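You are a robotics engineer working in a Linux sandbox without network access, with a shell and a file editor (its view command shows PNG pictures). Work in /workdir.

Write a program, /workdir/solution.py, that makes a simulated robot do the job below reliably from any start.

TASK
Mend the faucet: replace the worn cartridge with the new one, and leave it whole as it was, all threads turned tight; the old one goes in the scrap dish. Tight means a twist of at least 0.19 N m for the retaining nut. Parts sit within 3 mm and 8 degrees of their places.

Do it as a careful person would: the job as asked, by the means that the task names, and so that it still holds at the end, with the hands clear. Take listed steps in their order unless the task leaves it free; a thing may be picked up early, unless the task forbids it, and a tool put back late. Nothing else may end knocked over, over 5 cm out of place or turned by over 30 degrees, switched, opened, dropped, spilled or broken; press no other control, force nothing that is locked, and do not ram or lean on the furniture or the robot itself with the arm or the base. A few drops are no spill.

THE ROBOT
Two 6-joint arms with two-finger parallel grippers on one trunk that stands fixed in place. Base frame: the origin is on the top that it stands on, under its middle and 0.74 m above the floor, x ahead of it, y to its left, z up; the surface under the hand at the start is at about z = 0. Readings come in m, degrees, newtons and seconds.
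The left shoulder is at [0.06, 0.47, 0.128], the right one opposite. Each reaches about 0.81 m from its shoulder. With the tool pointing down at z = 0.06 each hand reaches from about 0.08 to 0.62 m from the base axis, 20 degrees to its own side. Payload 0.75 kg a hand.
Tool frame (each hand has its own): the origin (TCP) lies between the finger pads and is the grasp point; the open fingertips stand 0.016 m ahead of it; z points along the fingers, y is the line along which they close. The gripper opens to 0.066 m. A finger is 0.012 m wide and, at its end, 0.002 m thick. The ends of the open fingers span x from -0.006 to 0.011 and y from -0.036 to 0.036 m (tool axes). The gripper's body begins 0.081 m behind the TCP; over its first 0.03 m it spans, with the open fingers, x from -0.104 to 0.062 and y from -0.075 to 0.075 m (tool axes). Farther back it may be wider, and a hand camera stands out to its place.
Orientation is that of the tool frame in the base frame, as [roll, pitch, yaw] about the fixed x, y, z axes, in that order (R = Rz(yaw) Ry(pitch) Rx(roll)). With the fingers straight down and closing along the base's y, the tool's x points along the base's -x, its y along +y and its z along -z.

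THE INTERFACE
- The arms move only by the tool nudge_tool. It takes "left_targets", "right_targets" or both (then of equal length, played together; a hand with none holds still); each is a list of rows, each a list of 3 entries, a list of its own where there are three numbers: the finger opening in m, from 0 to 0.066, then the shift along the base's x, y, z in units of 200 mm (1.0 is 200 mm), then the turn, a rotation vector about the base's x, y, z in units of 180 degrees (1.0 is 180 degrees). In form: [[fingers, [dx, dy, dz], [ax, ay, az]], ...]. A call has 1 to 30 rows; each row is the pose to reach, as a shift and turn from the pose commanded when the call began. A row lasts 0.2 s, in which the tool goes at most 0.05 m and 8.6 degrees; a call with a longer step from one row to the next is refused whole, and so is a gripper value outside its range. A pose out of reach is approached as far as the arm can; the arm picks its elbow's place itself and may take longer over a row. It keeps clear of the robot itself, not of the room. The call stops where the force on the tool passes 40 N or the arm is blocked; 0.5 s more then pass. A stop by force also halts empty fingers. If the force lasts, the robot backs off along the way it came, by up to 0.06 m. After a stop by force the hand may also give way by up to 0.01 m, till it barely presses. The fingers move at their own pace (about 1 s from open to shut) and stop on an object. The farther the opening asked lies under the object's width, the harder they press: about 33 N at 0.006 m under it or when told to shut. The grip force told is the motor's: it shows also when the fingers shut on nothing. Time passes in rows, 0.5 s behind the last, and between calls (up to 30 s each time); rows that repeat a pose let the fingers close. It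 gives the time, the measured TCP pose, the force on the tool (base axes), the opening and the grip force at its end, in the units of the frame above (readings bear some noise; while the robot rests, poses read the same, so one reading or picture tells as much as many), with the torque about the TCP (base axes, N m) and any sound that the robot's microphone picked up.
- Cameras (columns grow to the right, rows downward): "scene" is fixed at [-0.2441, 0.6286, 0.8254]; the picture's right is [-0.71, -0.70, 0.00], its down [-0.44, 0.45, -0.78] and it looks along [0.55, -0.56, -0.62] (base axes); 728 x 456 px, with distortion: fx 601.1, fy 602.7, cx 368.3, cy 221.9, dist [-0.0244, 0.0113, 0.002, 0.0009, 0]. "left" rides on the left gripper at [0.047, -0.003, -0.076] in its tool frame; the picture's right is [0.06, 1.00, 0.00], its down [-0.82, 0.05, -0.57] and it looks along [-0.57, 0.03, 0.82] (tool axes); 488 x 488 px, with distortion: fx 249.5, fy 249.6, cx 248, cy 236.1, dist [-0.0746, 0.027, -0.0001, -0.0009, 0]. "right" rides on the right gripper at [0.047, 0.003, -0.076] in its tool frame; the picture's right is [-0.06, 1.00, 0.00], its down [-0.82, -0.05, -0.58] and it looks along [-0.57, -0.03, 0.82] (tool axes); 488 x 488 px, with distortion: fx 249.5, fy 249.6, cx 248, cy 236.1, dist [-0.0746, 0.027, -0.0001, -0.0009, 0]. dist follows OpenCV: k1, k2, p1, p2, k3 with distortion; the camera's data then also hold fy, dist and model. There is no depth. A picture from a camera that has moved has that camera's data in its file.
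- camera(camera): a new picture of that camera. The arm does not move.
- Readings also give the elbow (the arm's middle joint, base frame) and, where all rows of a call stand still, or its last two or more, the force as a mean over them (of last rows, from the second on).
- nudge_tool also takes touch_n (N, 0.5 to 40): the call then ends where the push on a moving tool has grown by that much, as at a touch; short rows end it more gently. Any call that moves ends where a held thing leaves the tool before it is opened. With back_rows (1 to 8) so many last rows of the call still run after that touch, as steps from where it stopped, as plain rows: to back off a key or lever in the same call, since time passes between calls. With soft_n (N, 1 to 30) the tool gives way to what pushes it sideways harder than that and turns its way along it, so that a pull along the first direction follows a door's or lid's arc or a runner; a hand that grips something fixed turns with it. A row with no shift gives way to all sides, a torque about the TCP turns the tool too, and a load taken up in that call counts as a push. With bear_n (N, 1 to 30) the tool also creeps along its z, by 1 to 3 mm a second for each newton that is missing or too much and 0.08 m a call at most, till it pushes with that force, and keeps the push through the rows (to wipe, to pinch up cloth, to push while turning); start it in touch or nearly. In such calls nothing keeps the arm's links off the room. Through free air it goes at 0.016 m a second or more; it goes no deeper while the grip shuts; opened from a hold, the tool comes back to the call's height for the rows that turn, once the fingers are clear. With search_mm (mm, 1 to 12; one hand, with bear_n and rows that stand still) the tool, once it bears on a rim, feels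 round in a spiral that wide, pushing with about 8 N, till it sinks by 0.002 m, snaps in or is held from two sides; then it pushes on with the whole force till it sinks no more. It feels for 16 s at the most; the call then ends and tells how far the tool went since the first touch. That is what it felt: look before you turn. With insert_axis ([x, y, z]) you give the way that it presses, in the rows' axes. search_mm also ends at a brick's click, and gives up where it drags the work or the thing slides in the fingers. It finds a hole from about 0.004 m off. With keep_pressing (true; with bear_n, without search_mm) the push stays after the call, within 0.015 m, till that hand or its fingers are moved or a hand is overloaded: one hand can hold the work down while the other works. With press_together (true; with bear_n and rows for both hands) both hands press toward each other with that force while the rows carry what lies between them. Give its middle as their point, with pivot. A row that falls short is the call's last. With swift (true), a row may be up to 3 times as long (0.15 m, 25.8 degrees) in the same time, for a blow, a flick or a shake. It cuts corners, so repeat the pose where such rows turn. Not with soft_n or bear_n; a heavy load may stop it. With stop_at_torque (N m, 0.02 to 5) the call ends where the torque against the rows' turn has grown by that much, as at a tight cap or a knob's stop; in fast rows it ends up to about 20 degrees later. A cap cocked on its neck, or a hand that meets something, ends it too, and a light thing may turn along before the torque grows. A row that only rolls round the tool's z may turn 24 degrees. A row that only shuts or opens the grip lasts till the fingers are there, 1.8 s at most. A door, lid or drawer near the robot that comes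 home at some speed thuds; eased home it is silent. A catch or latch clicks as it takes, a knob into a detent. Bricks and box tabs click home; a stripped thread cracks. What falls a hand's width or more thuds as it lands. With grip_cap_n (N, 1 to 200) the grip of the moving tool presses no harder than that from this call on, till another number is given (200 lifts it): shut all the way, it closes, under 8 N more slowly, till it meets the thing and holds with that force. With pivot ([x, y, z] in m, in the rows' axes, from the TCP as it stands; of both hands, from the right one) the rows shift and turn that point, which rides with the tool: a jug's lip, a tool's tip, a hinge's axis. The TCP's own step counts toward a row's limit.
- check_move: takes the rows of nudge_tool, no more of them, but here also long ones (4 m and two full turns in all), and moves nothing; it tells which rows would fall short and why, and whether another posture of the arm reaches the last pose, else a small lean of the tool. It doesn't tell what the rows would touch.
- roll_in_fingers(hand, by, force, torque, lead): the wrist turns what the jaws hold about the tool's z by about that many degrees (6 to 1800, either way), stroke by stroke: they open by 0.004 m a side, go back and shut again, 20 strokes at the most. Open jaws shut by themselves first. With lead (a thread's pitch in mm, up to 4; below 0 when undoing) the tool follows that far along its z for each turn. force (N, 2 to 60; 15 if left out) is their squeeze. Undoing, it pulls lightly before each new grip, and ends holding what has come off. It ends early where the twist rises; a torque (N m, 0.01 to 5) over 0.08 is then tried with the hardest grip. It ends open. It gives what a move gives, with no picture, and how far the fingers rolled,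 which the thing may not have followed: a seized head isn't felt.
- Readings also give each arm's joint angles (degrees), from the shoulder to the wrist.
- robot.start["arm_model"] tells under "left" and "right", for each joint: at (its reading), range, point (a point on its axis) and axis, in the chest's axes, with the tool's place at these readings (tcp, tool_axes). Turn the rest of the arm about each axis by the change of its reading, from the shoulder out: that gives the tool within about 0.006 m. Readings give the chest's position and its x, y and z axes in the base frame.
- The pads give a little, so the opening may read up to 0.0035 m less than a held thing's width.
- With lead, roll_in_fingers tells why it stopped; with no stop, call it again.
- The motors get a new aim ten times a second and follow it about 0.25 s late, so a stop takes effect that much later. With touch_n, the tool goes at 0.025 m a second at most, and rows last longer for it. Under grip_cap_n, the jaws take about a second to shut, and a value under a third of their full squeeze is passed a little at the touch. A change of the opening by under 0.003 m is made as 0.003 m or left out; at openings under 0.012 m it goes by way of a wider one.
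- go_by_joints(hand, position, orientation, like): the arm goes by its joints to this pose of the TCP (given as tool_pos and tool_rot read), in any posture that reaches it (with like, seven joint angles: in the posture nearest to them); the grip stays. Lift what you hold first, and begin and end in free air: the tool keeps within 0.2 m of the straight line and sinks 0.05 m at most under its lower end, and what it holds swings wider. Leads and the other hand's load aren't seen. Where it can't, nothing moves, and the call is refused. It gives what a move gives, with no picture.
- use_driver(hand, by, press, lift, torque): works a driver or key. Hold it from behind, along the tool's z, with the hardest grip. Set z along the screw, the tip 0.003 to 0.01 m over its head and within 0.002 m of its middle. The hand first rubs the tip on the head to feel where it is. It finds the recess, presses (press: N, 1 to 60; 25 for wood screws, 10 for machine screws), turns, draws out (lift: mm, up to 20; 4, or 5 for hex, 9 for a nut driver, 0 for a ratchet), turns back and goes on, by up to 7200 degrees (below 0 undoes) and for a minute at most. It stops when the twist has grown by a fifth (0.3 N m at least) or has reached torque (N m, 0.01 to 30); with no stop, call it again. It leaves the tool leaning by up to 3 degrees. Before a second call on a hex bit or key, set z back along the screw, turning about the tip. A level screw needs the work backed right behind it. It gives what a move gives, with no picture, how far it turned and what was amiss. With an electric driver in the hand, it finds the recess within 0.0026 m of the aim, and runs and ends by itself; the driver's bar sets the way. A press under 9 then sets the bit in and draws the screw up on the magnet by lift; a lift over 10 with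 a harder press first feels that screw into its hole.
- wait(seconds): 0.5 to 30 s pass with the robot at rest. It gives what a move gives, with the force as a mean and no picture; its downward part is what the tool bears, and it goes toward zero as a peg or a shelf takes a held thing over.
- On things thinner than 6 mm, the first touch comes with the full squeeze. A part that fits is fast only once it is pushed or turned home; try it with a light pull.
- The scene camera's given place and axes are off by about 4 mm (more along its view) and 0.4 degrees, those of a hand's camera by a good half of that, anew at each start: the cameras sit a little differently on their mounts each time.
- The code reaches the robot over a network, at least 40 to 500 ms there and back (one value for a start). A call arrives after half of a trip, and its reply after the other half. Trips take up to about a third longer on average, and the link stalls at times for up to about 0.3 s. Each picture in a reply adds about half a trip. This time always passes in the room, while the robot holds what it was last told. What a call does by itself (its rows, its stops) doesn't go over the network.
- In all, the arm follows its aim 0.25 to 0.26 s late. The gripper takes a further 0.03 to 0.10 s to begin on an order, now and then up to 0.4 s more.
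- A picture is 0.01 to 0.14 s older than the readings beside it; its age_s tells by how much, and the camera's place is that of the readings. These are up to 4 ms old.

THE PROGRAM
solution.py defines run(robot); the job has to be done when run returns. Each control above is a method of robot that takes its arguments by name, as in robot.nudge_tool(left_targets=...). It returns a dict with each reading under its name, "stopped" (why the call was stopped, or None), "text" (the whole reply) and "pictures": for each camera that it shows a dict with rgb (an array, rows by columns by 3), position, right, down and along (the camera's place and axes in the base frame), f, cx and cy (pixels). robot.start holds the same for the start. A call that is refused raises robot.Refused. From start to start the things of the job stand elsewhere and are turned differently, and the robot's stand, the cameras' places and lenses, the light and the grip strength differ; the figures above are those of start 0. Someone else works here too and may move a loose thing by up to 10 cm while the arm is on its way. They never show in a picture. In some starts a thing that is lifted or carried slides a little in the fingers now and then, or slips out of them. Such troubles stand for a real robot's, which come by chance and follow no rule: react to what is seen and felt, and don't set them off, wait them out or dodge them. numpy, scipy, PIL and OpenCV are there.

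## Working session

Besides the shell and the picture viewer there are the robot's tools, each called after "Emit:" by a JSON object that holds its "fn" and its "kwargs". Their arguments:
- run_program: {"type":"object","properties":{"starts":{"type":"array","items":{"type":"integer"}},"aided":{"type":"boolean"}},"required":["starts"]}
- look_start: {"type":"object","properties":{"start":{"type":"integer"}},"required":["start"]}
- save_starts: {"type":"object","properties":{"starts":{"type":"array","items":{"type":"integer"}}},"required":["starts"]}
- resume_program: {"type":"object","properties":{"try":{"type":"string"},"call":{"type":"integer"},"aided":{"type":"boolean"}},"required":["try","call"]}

Start 0 reads:
clock: 0.0
left_tool_pos: [0.3961, 0.4687, 0.278]
left_tool_rot: [179.8, -1.0, 179.9]
left_ft_force: [-0.6, 0.2, 0.4]
left_moment: [0.0, 0.02, 0.02]
left_width: 0.066
left_grip_force: 0.0
left_joint angles: [0.3, -3.0, 0.0, 84.0, -0.2, 100.1, 0.2]
left_elbow: [0.1038, 0.47, 0.4309]
right_tool_pos: [0.3552, -0.4416, 0.2841]
right_tool_rot: [-179.9, -1.1, -179.9]
right_ft_force: [0.7, -0.1, 0.4]
right_moment: [-0.03, 0.02, 0.0]
right_width: 0.066
right_grip_force: 0.0
right_joint angles: [5.5, -10.4, 0.0, 90.8, 0.0, 100.7, 5.4]
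right_elbow: [0.0651, -0.47, 0.434]
chest position: [0.0, -0.0002, 0.1279]
chest axes: [[1.0, 0.0, 0.0], [0.0, 1.0, 0.0], [0.0, 0.0, 1.0]]
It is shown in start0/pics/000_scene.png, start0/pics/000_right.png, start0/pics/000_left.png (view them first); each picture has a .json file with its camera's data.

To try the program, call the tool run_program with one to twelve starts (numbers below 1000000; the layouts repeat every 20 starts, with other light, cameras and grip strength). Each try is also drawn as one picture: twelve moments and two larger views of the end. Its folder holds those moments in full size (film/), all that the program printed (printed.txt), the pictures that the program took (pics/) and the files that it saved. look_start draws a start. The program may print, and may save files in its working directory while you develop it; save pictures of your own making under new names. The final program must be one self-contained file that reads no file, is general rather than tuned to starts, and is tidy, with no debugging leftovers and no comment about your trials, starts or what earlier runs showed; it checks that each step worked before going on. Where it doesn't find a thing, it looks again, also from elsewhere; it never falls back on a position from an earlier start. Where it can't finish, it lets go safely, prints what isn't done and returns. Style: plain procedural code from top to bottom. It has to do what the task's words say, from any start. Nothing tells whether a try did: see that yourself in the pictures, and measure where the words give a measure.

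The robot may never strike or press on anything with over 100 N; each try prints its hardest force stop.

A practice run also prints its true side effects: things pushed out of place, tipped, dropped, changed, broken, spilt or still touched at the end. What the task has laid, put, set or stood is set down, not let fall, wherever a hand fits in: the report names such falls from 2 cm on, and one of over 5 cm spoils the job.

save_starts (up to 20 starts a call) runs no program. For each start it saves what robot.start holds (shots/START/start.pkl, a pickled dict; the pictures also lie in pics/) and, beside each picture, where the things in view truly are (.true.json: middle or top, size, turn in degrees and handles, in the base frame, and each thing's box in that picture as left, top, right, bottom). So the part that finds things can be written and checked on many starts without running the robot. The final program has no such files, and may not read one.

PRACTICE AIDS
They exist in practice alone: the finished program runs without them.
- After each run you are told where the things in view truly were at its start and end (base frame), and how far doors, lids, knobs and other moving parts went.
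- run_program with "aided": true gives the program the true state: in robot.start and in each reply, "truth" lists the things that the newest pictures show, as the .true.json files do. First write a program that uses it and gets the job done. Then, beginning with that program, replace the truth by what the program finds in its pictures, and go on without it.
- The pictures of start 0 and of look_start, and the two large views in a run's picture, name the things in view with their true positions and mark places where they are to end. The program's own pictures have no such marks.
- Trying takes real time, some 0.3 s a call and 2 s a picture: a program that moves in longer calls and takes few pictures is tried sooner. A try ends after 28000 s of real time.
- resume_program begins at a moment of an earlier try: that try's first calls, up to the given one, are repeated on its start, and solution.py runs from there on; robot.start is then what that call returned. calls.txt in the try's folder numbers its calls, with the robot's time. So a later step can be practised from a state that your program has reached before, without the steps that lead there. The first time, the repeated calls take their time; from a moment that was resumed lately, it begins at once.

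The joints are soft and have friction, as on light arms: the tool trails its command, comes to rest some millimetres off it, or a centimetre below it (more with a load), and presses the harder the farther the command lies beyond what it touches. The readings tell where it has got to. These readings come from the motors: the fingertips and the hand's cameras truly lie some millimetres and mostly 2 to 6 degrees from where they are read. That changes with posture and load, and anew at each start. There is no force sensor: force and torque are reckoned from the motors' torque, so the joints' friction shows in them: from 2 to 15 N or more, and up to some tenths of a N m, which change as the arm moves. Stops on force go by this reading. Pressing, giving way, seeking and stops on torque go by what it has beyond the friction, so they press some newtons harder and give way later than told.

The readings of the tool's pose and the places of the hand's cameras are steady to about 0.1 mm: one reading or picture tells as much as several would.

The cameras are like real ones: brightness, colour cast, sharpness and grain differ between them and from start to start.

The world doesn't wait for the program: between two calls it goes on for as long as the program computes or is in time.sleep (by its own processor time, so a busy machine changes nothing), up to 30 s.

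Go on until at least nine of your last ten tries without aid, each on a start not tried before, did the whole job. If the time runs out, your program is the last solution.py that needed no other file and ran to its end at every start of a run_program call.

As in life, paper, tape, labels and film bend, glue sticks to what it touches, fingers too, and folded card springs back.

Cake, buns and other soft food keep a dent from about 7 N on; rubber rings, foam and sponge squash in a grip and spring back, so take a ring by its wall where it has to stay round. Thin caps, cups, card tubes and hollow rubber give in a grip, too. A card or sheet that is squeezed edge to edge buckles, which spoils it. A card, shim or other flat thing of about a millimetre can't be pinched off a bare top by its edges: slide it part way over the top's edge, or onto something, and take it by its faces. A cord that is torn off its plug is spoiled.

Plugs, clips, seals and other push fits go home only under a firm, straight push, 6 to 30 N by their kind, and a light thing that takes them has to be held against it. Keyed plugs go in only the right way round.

```bash
cd /workdir; ls -laR . | head -50; cat start0/pics/*.json; nproc; free -g; python3 -c "import cv2, scipy, numpy; print(cv2.__version__, scipy.__version__, numpy.__version__)"; pip list 2>/dev/null
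```

```text
.:
total 16
drwxr-xr-x  4 agent agent 4096 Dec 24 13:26 .
drwxr-xr-x 22 root  root  4096 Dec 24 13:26 ..
drwxr-xr-x  2 agent agent 4096 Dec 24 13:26 pics
drwxr-xr-x  3 agent agent 4096 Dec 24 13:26 start0

./pics:
total 8
drwxr-xr-x 2 agent agent 4096 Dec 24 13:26 .
drwxr-xr-x 4 agent agent 4096 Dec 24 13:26 ..

./start0:
total 12
drwxr-xr-x 3 agent agent 4096 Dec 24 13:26 .
drwxr-xr-x 4 agent agent 4096 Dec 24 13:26 ..
drwxr-xr-x 2 agent agent 4096 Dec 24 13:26 pics

./start0/pics:
total 1004
drwxr-xr-x 2 agent agent   4096 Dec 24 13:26 .
drwxr-xr-x 3 agent agent   4096 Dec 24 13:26 ..
-rw-r--r-- 1 agent agent    273 Jan  1  1970 000_left.json
-rw-r--r-- 1 agent agent 277748 Jan  1  1970 000_left.png
-rw-r--r-- 1 agent agent    279 Jan  1  1970 000_right.json
-rw-r--r-- 1 agent agent 295858 Jan  1  1970 000_right.png
-rw-r--r-- 1 agent agent    276 Jan  1  1970 000_scene.json
-rw-r--r-- 1 agent agent 427474 Jan  1  1970 000_scene.png
{"position": [0.3493, 0.4662, 0.3537], "right": [-0.0587, 0.9983, 0.004], "down": [0.8272, 0.0464, 0.56], "along": [0.5589, 0.0363, -0.8285], "f": 249.5, "cx": 248.0, "cy": 236.1, "fy": 249.6, "dist": [-0.0746, 0.027, -0.0001, -0.0009, 0], "model": "radial", "age_s": 0.04}{"position": [0.3104, -0.4384, 0.3609], "right": [0.0582, 0.9983, -0.0024], "down": [0.8276, -0.047, 0.5593], "along": [0.5583, -0.0347, -0.8289], "f": 249.5, "cx": 248.0, "cy": 236.1, "fy": 249.6, "dist": [-0.0746, 0.027, -0.0001, -0.0009, 0], "model": "radial", "age_s": 0.041}{"position": [-0.2441, 0.6286, 0.8254], "right": [-0.7131, -0.7011, 0.0], "down": [-0.4378, 0.4453, -0.7811], "along": [0.5476, -0.5569, -0.6245], "f": 601.1, "cx": 368.3, "cy": 221.9, "fy": 602.7, "dist": [-0.0244, 0.0113, 0.002, 0.0009, 0], "model": "radial", "age_s": 0.08}2
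               total        used        free      shared  buff/cache   available
Mem:               3           0           3           0           0           3
Swap:              0           0           0
4.12.0 1.16.1 2.3.5
```

View /workdir/start0/pics/000_scene.png

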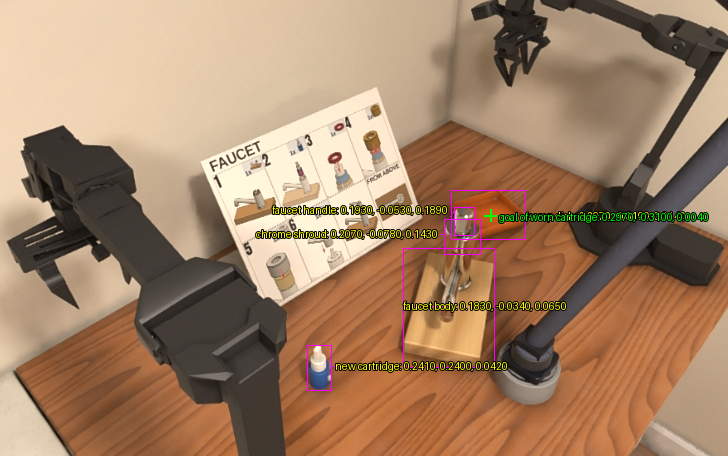

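View /workdir/start0/pics/000_right.png

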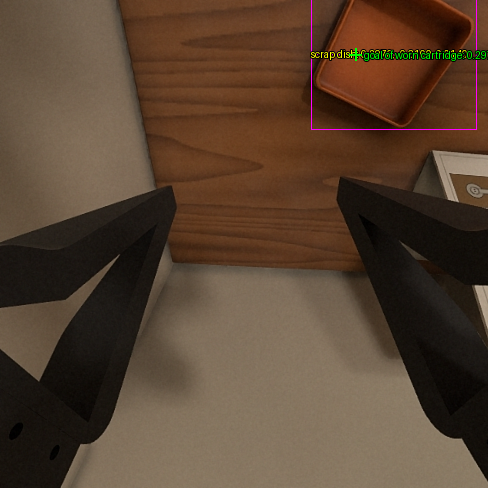

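View /workdir/start0/pics/000_left.png

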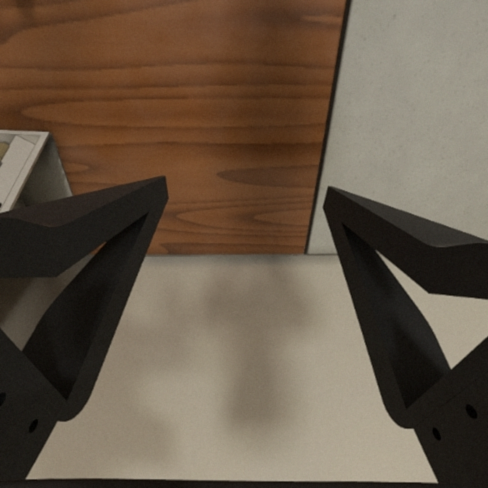

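Emit:
{"fn": "save_starts", "kwargs": {"starts": [0,1,2,3,4,5,6,7,8,9,10,11,12,13,14,15,16,17,18,19]}}

```text
shots/0: start.pkl, pics/000_scene.true.json, pics/000_right.true.json, pics/000_left.true.json
shots/1: start.pkl, pics/000_scene.true.json, pics/000_right.true.json, pics/000_left.true.json
shots/2: start.pkl, pics/000_scene.true.json, pics/000_right.true.json, pics/000_left.true.json
shots/3: start.pkl, pics/000_scene.true.json, pics/000_right.true.json, pics/000_left.true.json
shots/4: start.pkl, pics/000_scene.true.json, pics/000_right.true.json, pics/000_left.true.json
shots/5: start.pkl, pics/000_scene.true.json, pics/000_right.true.json, pics/000_left.true.json
shots/6: start.pkl, pics/000_scene.true.json, pics/000_right.true.json, pics/000_left.true.json
shots/7: start.pkl, pics/000_scene.true.json, pics/000_right.true.json, pics/000_left.true.json
shots/8: start.pkl, pics/000_scene.true.json, pics/000_right.true.json, pics/000_left.true.json
shots/9: start.pkl, pics/000_scene.true.json, pics/000_right.true.json, pics/000_left.true.json
shots/10: start.pkl, pics/000_scene.true.json, pics/000_right.true.json, pics/000_left.true.json
shots/11: start.pkl, pics/000_scene.true.json, pics/000_right.true.json, pics/000_left.true.json
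shots/12: start.pkl, pics/000_scene.true.json, pics/000_right.true.json, pics/000_left.true.json
shots/13: start.pkl, pics/000_scene.true.json, pics/000_right.true.json, pics/000_left.true.json
shots/14: start.pkl, pics/000_scene.true.json, pics/000_right.true.json, pics/000_left.true.json
shots/15: start.pkl, pics/000_scene.true.json, pics/000_right.true.json, pics/000_left.true.json
shots/16: start.pkl, pics/000_scene.true.json, pics/000_right.true.json, pics/000_left.true.json
shots/17: start.pkl, pics/000_scene.true.json, pics/000_right.true.json, pics/000_left.true.json
shots/18: start.pkl, pics/000_scene.true.json, pics/000_right.true.json, pics/000_left.true.json
shots/19: start.pkl, pics/000_scene.true.json, pics/000_right.true.json, pics/000_left.true.json
```

```bash
cd /workdir; ls shots shots/0 shots/0/pics; cat shots/0/pics/*scene.true.json; python3 -c "
import pickle
d=pickle.load(open('shots/0/start.pkl','rb'))
for k,v in d.items():
    if k!='pictures': print(k,':',v)
print({k:{a:(b.shape if hasattr(b,'shape') else b) for a,b in v.items()} for k,v in d['pictures'].items()})
"
```

```text
shots:
0
1
10
11
12
13
14
15
16
17
18
19
2
3
4
5
6
7
8
9

shots/0:
pics
start.pkl

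shots/0/pics:
000_left.json
000_left.png
000_left.true.json
000_right.json
000_right.png
000_right.true.json
000_scene.json
000_scene.png
000_scene.true.json
{"time_s": 0.0, "things": [{"name": "faucet body", "centre": [0.183, -0.034, 0.065], "size": [0.24, 0.13, 0.129], "yaw": -61.0, "tilt": 0, "foot_top_z": [0.0, 0.129], "box": [403, 248, 494, 367]}, {"name": "new cartridge", "centre": [0.241, 0.24, 0.042], "size": [0.035, 0.042, 0.084], "yaw": -70.0, "tilt": 0, "foot_top_z": [0.0, 0.084], "box": [307, 345, 331, 390]}, {"name": "chrome shroud", "centre": [0.207, -0.078, 0.143], "size": [0.059, 0.059, 0.034], "yaw": -61.0, "tilt": 0, "foot_top_z": [0.126, 0.16], "box": [444, 219, 480, 254]}, {"name": "faucet handle", "centre": [0.193, -0.053, 0.189], "size": [0.09, 0.032, 0.039], "yaw": -61.0, "tilt": 0, "foot_top_z": [0.169, 0.208], "box": [454, 207, 474, 235]}, {"name": "scrap dish", "top": [0.297, -0.31, 0.004], "size": [0.124, 0.104], "yaw": -111.0}, {"name": "scrap dish", "centre": [0.297, -0.31, 0.014], "size": [0.13, 0.11, 0.028], "yaw": -111.0, "tilt": 0, "foot_top_z": [0.0, 0.028], "box": [451, 190, 525, 239]}]}stopped : None
text : clock: 0.0
left_tool_pos: [0.3961, 0.4687, 0.278]
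left_tool_rot: [179.8, -1.0, 179.9]
left_ft_force: [-0.6, 0.2, 0.4]
left_moment: [0.0, 0.02, 0.02]
left_width: 0.066
left_grip_force: 0.0
left_joint angles: [0.3, -3.0, 0.0, 84.0, -0.2, 100.1, 0.2]
left_elbow: [0.1038, 0.47, 0.4309]
right_tool_pos: [0.3552, -0.4416, 0.2841]
right_tool_rot: [-179.9, -1.1, -179.9]
right_ft_force: [0.7, -0.1, 0.4]
right_moment: [-0.03, 0.02, 0.0]
right_width: 0.066
right_grip_force: 0.0
right_joint angles: [5.5, -10.4, 0.0, 90.8, 0.0, 100.7, 5.4]
right_elbow: [0.0651, -0.47, 0.434]
chest position: [0.0, -0.0002, 0.1279]
chest axes: [[1.0, 0.0, 0.0], [0.0, 1.0, 0.0], [0.0, 0.0, 1.0]]
clock : 0.0
left_tool_pos : [0.3961, 0.4687, 0.278]
left_tool_rot : [179.8, -1.0, 179.9]
left_ft_force : [-0.6, 0.2, 0.4]
left_moment : [0.0, 0.02, 0.02]
left_width : 0.066
left_grip_force : 0.0
left_joint angles : [0.3, -3.0, 0.0, 84.0, -0.2, 100.1, 0.2]
left_elbow : [0.1038, 0.47, 0.4309]
right_tool_pos : [0.3552, -0.4416, 0.2841]
right_tool_rot : [-179.9, -1.1, -179.9]
right_ft_force : [0.7, -0.1, 0.4]
right_moment : [-0.03, 0.02, 0.0]
right_width : 0.066
right_grip_force : 0.0
right_joint angles : [5.5, -10.4, 0.0, 90.8, 0.0, 100.7, 5.4]
right_elbow : [0.0651, -0.47, 0.434]
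chest position : [0.0, -0.0002, 0.1279]
chest axes : [[1.0, 0.0, 0.0], [0.0, 1.0, 0.0], [0.0, 0.0, 1.0]]
arm_model : {'left': {'at': [0.33, -3.05, 0.0, 84.0, -0.2, 100.11, 0.18], 'range': [[-175.0, 175.0], [-104.0, 70.0], [0.0, 0.0], [2.0, 178.0], [-175.0, 175.0], [-105.0, 126.0], [-175.0, 175.0]], 'point': [[0.06, 0.47, -0.048], [0.06, 0.47, 0.0], [0.06, 0.47, 0.0], [0.1035, 0.4698, 0.3028], [0.301, 0.4686, 0.3342], [0.3998, 0.4681, 0.3499], [0.3978, 0.4684, 0.2452]], 'axis': [[0.0, 0.0, -1.0], [0.0057, 1.0, 0.0], [0.0, 0.0, 0.0], [0.0057, 1.0, 0.0], [-0.9876, 0.0056, -0.1572], [0.0052, 1.0, 0.0035], [0.0187, -0.0036, 0.9998]], 'slides': [False, False, False, False, False, False, False], 'tcp': [0.3961, 0.4688, 0.1502], 'tool_axes': [[-0.9998, 0.0011, 0.0179], [0.0012, 1.0, 0.0036], [-0.0179, 0.0036, -0.9998]]}, 'right': {'at': [5.48, -10.37, 0.0, 90.76, 0.03, 100.74, 5.37], 'range': [[-175.0, 175.0], [-104.0, 70.0], [0.0, 0.0], [2.0, 178.0], [-175.0, 175.0], [-105.0, 126.0], [-175.0, 175.0]], 'point': [[0.06, -0.47, -0.048], [0.06, -0.47, 0.0], [0.06, -0.47, 0.0], [0.0646, -0.4696, 0.3059], [0.2609, -0.4507, 0.3393], [0.359, -0.4413, 0.3559], [0.3569, -0.4414, 0.2512]], 'axis': [[0.0, 0.0, 1.0], [-0.0956, 0.9954, 0.0], [0.0, 0.0, 0.0], [-0.0956, 0.9954, 0.0], [0.9814, 0.0942, 0.167], [-0.0957, 0.9954, 0.0006], [-0.0197, -0.0013, -0.9998]], 'slides': [False, False, False, False, False, False, False], 'tcp': [0.3551, -0.4416, 0.1562], 'tool_axes': [[-0.9998, -0.0012, 0.0189], [-0.0013, 1.0, -0.0013], [-0.0189, -0.0013, -0.9998]]}}
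{'scene': {'position': (3,), 'right': (3,), 'down': (3,), 'along': (3,), 'f': 601.1, 'cx': 368.3, 'cy': 221.9, 'fy': 602.7, 'dist': (5,), 'model': 'radial', 'age_s': 0.08, 'rgb': (456, 728, 3)}, 'right': {'position': (3,), 'right': (3,), 'down': (3,), 'along': (3,), 'f': 249.5, 'cx': 248.0, 'cy': 236.1, 'fy': 249.6, 'dist': (5,), 'model': 'radial', 'age_s': 0.041, 'rgb': (488, 488, 3)}, 'left': {'position': (3,), 'right': (3,), 'down': (3,), 'along': (3,), 'f': 249.5, 'cx': 248.0, 'cy': 236.1, 'fy': 249.6, 'dist': (5,), 'model': 'radial', 'age_s': 0.04, 'rgb': (488, 488, 3)}}
```

```bash
cd /workdir; mkdir -p v; python3 -c "
import pickle, cv2, numpy as np, json
ims=[]
for s in range(20):
    d=pickle.load(open(f'shots/{s}/start.pkl','rb'))
    im=d['pictures']['scene']['rgb'][:,:,::-1].copy()
    cv2.putText(im,str(s),(10,30),0,1,(0,255,0),2)
    ims.append(im)
    t=json.load(open(f'shots/{s}/pics/000_scene.true.json'))
    print(s, d['pictures']['scene']['position'], d['left_tool_pos'], d['right_tool_pos'])
    for x in t['things']:
        if 'centre' in x: print('   ',x['name'],x['centre'],x['size'],x['yaw'])
for k in range(0,20,4):
    cv2.imwrite(f'v/scenes{k}.png',np.vstack([np.hstack(ims[k:k+2]),np.hstack(ims[k+2:k+4])]))
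im=ims[0][70:320,190:440]
cv2.imwrite('v/card0.png',cv2.resize(im,None,fx=4,fy=4,interpolation=cv2.INTER_CUBIC))
"
```

```text
0 [-0.2441  0.6286  0.8254] [0.3961, 0.4687, 0.278] [0.3552, -0.4416, 0.2841]
    faucet body [0.183, -0.034, 0.065] [0.24, 0.13, 0.129] -61.0
    new cartridge [0.241, 0.24, 0.042] [0.035, 0.042, 0.084] -70.0
    chrome shroud [0.207, -0.078, 0.143] [0.059, 0.059, 0.034] -61.0
    faucet handle [0.193, -0.053, 0.189] [0.09, 0.032, 0.039] -61.0
    scrap dish [0.297, -0.31, 0.014] [0.13, 0.11, 0.028] -111.0
1 [-0.2469  0.6105  0.8501] [0.2998, 0.4693, 0.3237] [0.2967, -0.356, 0.3482]
    faucet body [0.2, -0.093, 0.065] [0.24, 0.13, 0.129] -45.0
    new cartridge [0.275, 0.202, 0.042] [0.035, 0.042, 0.084] -104.0
    chrome shroud [0.236, -0.128, 0.143] [0.059, 0.059, 0.034] -45.0
    faucet handle [0.215, -0.108, 0.189] [0.09, 0.032, 0.039] -45.0
    worn cartridge [0.236, -0.128, 0.147] [0.035, 0.042, 0.084] -45.0
    scrap dish [0.263, -0.327, 0.014] [0.13, 0.11, 0.028] -77.0
2 [-0.3178  1.0009  0.9747] [0.3001, 0.4693, 0.324] [0.2742, -0.3885, 0.3252]
    faucet body [0.144, -0.015, 0.065] [0.24, 0.13, 0.129] -83.0
    new cartridge [0.242, 0.255, 0.042] [0.035, 0.042, 0.084] -90.0
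    chrome shroud [0.15, -0.064, 0.143] [0.059, 0.059, 0.034] -83.0
    faucet handle [0.147, -0.036, 0.189] [0.09, 0.032, 0.039] -83.0
    worn cartridge [0.15, -0.064, 0.147] [0.035, 0.042, 0.084] -83.0
    scrap dish [0.259, -0.313, 0.014] [0.13, 0.11, 0.028] -73.0
3 [0.0689 0.3938 0.9232] [0.2835, 0.0563, 0.2817] [0.296, -0.1932, 0.2837]
    faucet body [0.236, 0.026, 0.065] [0.24, 0.13, 0.129] -69.0
    new cartridge [0.349, 0.214, 0.042] [0.035, 0.042, 0.084] -100.0
    chrome shroud [0.253, -0.021, 0.143] [0.059, 0.059, 0.034] -69.0
    faucet handle [0.243, 0.006, 0.189] [0.09, 0.032, 0.039] -69.0
    worn cartridge [0.253, -0.021, 0.147] [0.035, 0.042, 0.084] -69.0
    scrap dish [0.358, -0.317, 0.014] [0.13, 0.11, 0.028] -75.0
    faucet leaflet [0.6, -0.022, 0.133] [0.42, 0.193, 0.265] -91.0
4 [-0.2545  0.4363  0.7503] [0.2875, 0.0364, 0.2817] [0.3069, -0.1751, 0.2832]
    faucet body [0.224, 0.029, 0.065] [0.24, 0.13, 0.129] -162.0
    new cartridge [0.253, 0.204, 0.042] [0.035, 0.042, 0.084] -69.0
    chrome shroud [0.177, 0.014, 0.143] [0.059, 0.059, 0.034] -162.0
    faucet handle [0.204, 0.022, 0.189] [0.09, 0.032, 0.039] -162.0
    worn cartridge [0.177, 0.014, 0.147] [0.035, 0.042, 0.084] -162.0
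    faucet leaflet [0.515, -0.004, 0.133] [0.42, 0.193, 0.265] -88.0
    scrap dish [0.282, -0.329, 0.014] [0.13, 0.11, 0.028] -91.0
5 [-0.1674 -0.4559  1.0166] [0.3958, 0.4712, 0.281] [0.3012, -0.3783, 0.2852]
    faucet body [0.2, -0.072, 0.065] [0.24, 0.13, 0.129] -69.0
    new cartridge [0.281, 0.153, 0.042] [0.035, 0.042, 0.084] -69.0
    chrome shroud [0.219, -0.118, 0.143] [0.059, 0.059, 0.034] -69.0
    faucet handle [0.208, -0.091, 0.189] [0.09, 0.032, 0.039] -69.0
    scrap dish [0.259, -0.388, 0.014] [0.13, 0.11, 0.028] -70.0
    faucet leaflet [0.49, -0.059, 0.133] [0.42, 0.193, 0.265] -95.0
6 [-0.2866  0.6937  1.2716] [0.2998, 0.4691, 0.3236] [0.3118, -0.4189, 0.3351]
    faucet body [0.164, -0.033, 0.065] [0.24, 0.13, 0.129] -105.0
    new cartridge [0.307, 0.22, 0.042] [0.035, 0.042, 0.084] -75.0
    chrome shroud [0.151, -0.081, 0.143] [0.059, 0.059, 0.034] -105.0
    faucet handle [0.158, -0.053, 0.189] [0.09, 0.032, 0.039] -105.0
    scrap dish [0.312, -0.345, 0.014] [0.13, 0.11, 0.028] -109.0
7 [-0.5683  0.8517  0.9044] [0.3964, 0.4687, 0.2763] [0.286, -0.2078, 0.2836]
    faucet body [0.203, 0.03, 0.065] [0.24, 0.13, 0.129] -72.0
    new cartridge [0.238, 0.203, 0.042] [0.035, 0.042, 0.084] -81.0
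    chrome shroud [0.218, -0.018, 0.143] [0.059, 0.059, 0.034] -72.0
    faucet handle [0.209, 0.009, 0.189] [0.09, 0.032, 0.039] -72.0
    worn cartridge [0.218, -0.018, 0.147] [0.035, 0.042, 0.084] -72.0
    scrap dish [0.283, -0.336, 0.014] [0.13, 0.11, 0.028] -87.0
    faucet leaflet [0.505, -0.026, 0.133] [0.42, 0.193, 0.265] -86.0
8 [-0.4186  0.5852  0.7613] [0.3959, 0.4691, 0.2777] [0.322, -0.2672, 0.2844]
    faucet body [0.205, -0.01, 0.065] [0.24, 0.13, 0.129] -115.0
    new cartridge [0.262, 0.234, 0.042] [0.035, 0.042, 0.084] -96.0
    chrome shroud [0.184, -0.055, 0.143] [0.059, 0.059, 0.034] -115.0
    faucet handle [0.196, -0.029, 0.189] [0.09, 0.032, 0.039] -115.0
    worn cartridge [0.184, -0.055, 0.147] [0.035, 0.042, 0.084] -115.0
    scrap dish [0.3, -0.323, 0.014] [0.13, 0.11, 0.028] -123.0
    faucet leaflet [0.483, 0.001, 0.133] [0.42, 0.193, 0.265] -80.0
9 [-0.2388  0.5611  0.9211] [0.3958, 0.4686, 0.2784] [0.3109, -0.4722, 0.285]
    faucet body [0.175, -0.061, 0.065] [0.24, 0.13, 0.129] -108.0
    new cartridge [0.208, 0.238, 0.042] [0.035, 0.042, 0.084] -62.0
    chrome shroud [0.16, -0.109, 0.143] [0.059, 0.059, 0.034] -108.0
    faucet handle [0.169, -0.081, 0.189] [0.09, 0.032, 0.039] -108.0
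    worn cartridge [0.16, -0.109, 0.147] [0.035, 0.042, 0.084] -108.0
    scrap dish [0.242, -0.327, 0.014] [0.13, 0.11, 0.028] -64.0
10 [-0.1667 -0.4347  0.9787] [0.3959, 0.4692, 0.2781] [0.2542, -0.3738, 0.285]
    faucet body [0.214, -0.06, 0.065] [0.24, 0.13, 0.129] -58.0
    new cartridge [0.244, 0.16, 0.042] [0.035, 0.042, 0.084] -89.0
    chrome shroud [0.241, -0.103, 0.143] [0.059, 0.059, 0.034] -58.0
    faucet handle [0.225, -0.078, 0.189] [0.09, 0.032, 0.039] -58.0
    scrap dish [0.261, -0.351, 0.014] [0.13, 0.11, 0.028] -94.0
    faucet leaflet [0.485, -0.092, 0.133] [0.42, 0.193, 0.265] -97.0
11 [-0.2164 -0.5294  0.9336] [0.2998, 0.4692, 0.3236] [0.3011, -0.3734, 0.3411]
    faucet body [0.207, -0.074, 0.065] [0.24, 0.13, 0.129] -49.0
    new cartridge [0.283, 0.156, 0.042] [0.035, 0.042, 0.084] -77.0
    chrome shroud [0.24, -0.112, 0.143] [0.059, 0.059, 0.034] -49.0
    faucet handle [0.221, -0.09, 0.189] [0.09, 0.032, 0.039] -49.0
    worn cartridge [0.24, -0.112, 0.147] [0.035, 0.042, 0.084] -49.0
    scrap dish [0.29, -0.37, 0.014] [0.13, 0.11, 0.028] -73.0
    faucet leaflet [0.499, -0.075, 0.133] [0.42, 0.193, 0.265] -88.0
12 [-0.0843  0.6037  0.9242] [0.3966, 0.4685, 0.305] [0.3106, -0.3632, 0.3116]
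    faucet body [0.264, -0.057, 0.065] [0.24, 0.13, 0.129] -47.0
    new cartridge [0.382, 0.235, 0.042] [0.035, 0.042, 0.084] -98.0
    chrome shroud [0.298, -0.093, 0.143] [0.059, 0.059, 0.034] -47.0
    faucet handle [0.278, -0.072, 0.189] [0.09, 0.032, 0.039] -47.0
    worn cartridge [0.298, -0.093, 0.147] [0.035, 0.042, 0.084] -47.0
    scrap dish [0.365, -0.339, 0.014] [0.13, 0.11, 0.028] -61.0
13 [-0.2282  0.6426  0.8518] [0.3964, 0.4687, 0.2776] [0.2851, -0.2097, 0.2839]
    faucet body [0.173, 0.032, 0.065] [0.24, 0.13, 0.129] -71.0
    new cartridge [0.265, 0.231, 0.042] [0.035, 0.042, 0.084] -61.0
    chrome shroud [0.189, -0.016, 0.143] [0.059, 0.059, 0.034] -71.0
    faucet handle [0.18, 0.012, 0.189] [0.09, 0.032, 0.039] -71.0
    worn cartridge [0.189, -0.016, 0.147] [0.035, 0.042, 0.084] -71.0
    scrap dish [0.266, -0.305, 0.014] [0.13, 0.11, 0.028] -109.0
    faucet leaflet [0.496, -0.04, 0.133] [0.42, 0.193, 0.265] -93.0
14 [-0.1956 -0.4407  0.9372] [0.3958, 0.4723, 0.2781] [0.3565, -0.4834, 0.2847]
    faucet body [0.232, -0.071, 0.065] [0.24, 0.13, 0.129] -74.0
    new cartridge [0.355, 0.231, 0.042] [0.035, 0.042, 0.084] -110.0
    chrome shroud [0.246, -0.119, 0.143] [0.059, 0.059, 0.034] -74.0
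    faucet handle [0.238, -0.091, 0.189] [0.09, 0.032, 0.039] -74.0
    worn cartridge [0.246, -0.119, 0.147] [0.035, 0.042, 0.084] -74.0
    scrap dish [0.4, -0.312, 0.014] [0.13, 0.11, 0.028] -73.0
15 [-0.1941  0.5906  0.9454] [0.3, 0.4702, 0.3239] [0.3305, -0.4875, 0.3453]
    faucet body [0.145, -0.081, 0.065] [0.24, 0.13, 0.129] -96.0
    new cartridge [0.172, 0.2, 0.042] [0.035, 0.042, 0.084] -95.0
    chrome shroud [0.14, -0.131, 0.143] [0.059, 0.059, 0.034] -96.0
    faucet handle [0.143, -0.102, 0.189] [0.09, 0.032, 0.039] -96.0
    worn cartridge [0.14, -0.131, 0.147] [0.035, 0.042, 0.084] -96.0
    scrap dish [0.199, -0.302, 0.014] [0.13, 0.11, 0.028] -109.0
16 [-0.7803  1.5516  1.5271] [0.2999, 0.4707, 0.3237] [0.2848, -0.3977, 0.3754]
    faucet body [0.225, -0.054, 0.065] [0.24, 0.13, 0.129] -138.0
    new cartridge [0.273, 0.232, 0.042] [0.035, 0.042, 0.084] -84.0
    chrome shroud [0.187, -0.088, 0.143] [0.059, 0.059, 0.034] -138.0
    faucet handle [0.209, -0.069, 0.189] [0.09, 0.032, 0.039] -138.0
    scrap dish [0.298, -0.336, 0.014] [0.13, 0.11, 0.028] -80.0
17 [-0.04   -0.2957  1.0436] [0.273, 0.0955, 0.2822] [0.2945, -0.1966, 0.3159]
    faucet body [0.21, 0.063, 0.065] [0.24, 0.13, 0.129] -83.0
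    new cartridge [0.236, 0.241, 0.042] [0.035, 0.042, 0.084] -111.0
    chrome shroud [0.216, 0.013, 0.143] [0.059, 0.059, 0.034] -83.0
    faucet handle [0.213, 0.042, 0.189] [0.09, 0.032, 0.039] -83.0
    faucet leaflet [0.487, -0.018, 0.133] [0.42, 0.193, 0.265] -88.0
    scrap dish [0.269, -0.34, 0.014] [0.13, 0.11, 0.028] -71.0
18 [-0.524   0.94    0.8758] [0.3959, 0.4691, 0.2778] [0.3442, -0.3989, 0.2847]
    faucet body [0.148, -0.045, 0.065] [0.24, 0.13, 0.129] -86.0
    new cartridge [0.222, 0.175, 0.042] [0.035, 0.042, 0.084] -91.0
    chrome shroud [0.152, -0.095, 0.143] [0.059, 0.059, 0.034] -86.0
    faucet handle [0.15, -0.066, 0.189] [0.09, 0.032, 0.039] -86.0
    worn cartridge [0.152, -0.095, 0.147] [0.035, 0.042, 0.084] -86.0
    scrap dish [0.224, -0.36, 0.014] [0.13, 0.11, 0.028] -90.0
    faucet leaflet [0.448, -0.064, 0.133] [0.42, 0.193, 0.265] -90.0
19 [-0.3175 -0.4806  0.8257] [0.396, 0.4684, 0.2791] [0.3241, -0.4267, 0.2848]
    faucet body [0.253, -0.096, 0.065] [0.24, 0.13, 0.129] -79.0
    new cartridge [0.236, 0.227, 0.042] [0.035, 0.042, 0.084] -114.0
    chrome shroud [0.263, -0.145, 0.143] [0.059, 0.059, 0.034] -79.0
    faucet handle [0.257, -0.117, 0.189] [0.09, 0.032, 0.039] -79.0
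    worn cartridge [0.263, -0.145, 0.147] [0.035, 0.042, 0.084] -79.0
    scrap dish [0.297, -0.342, 0.014] [0.13, 0.11, 0.028] -88.0
```

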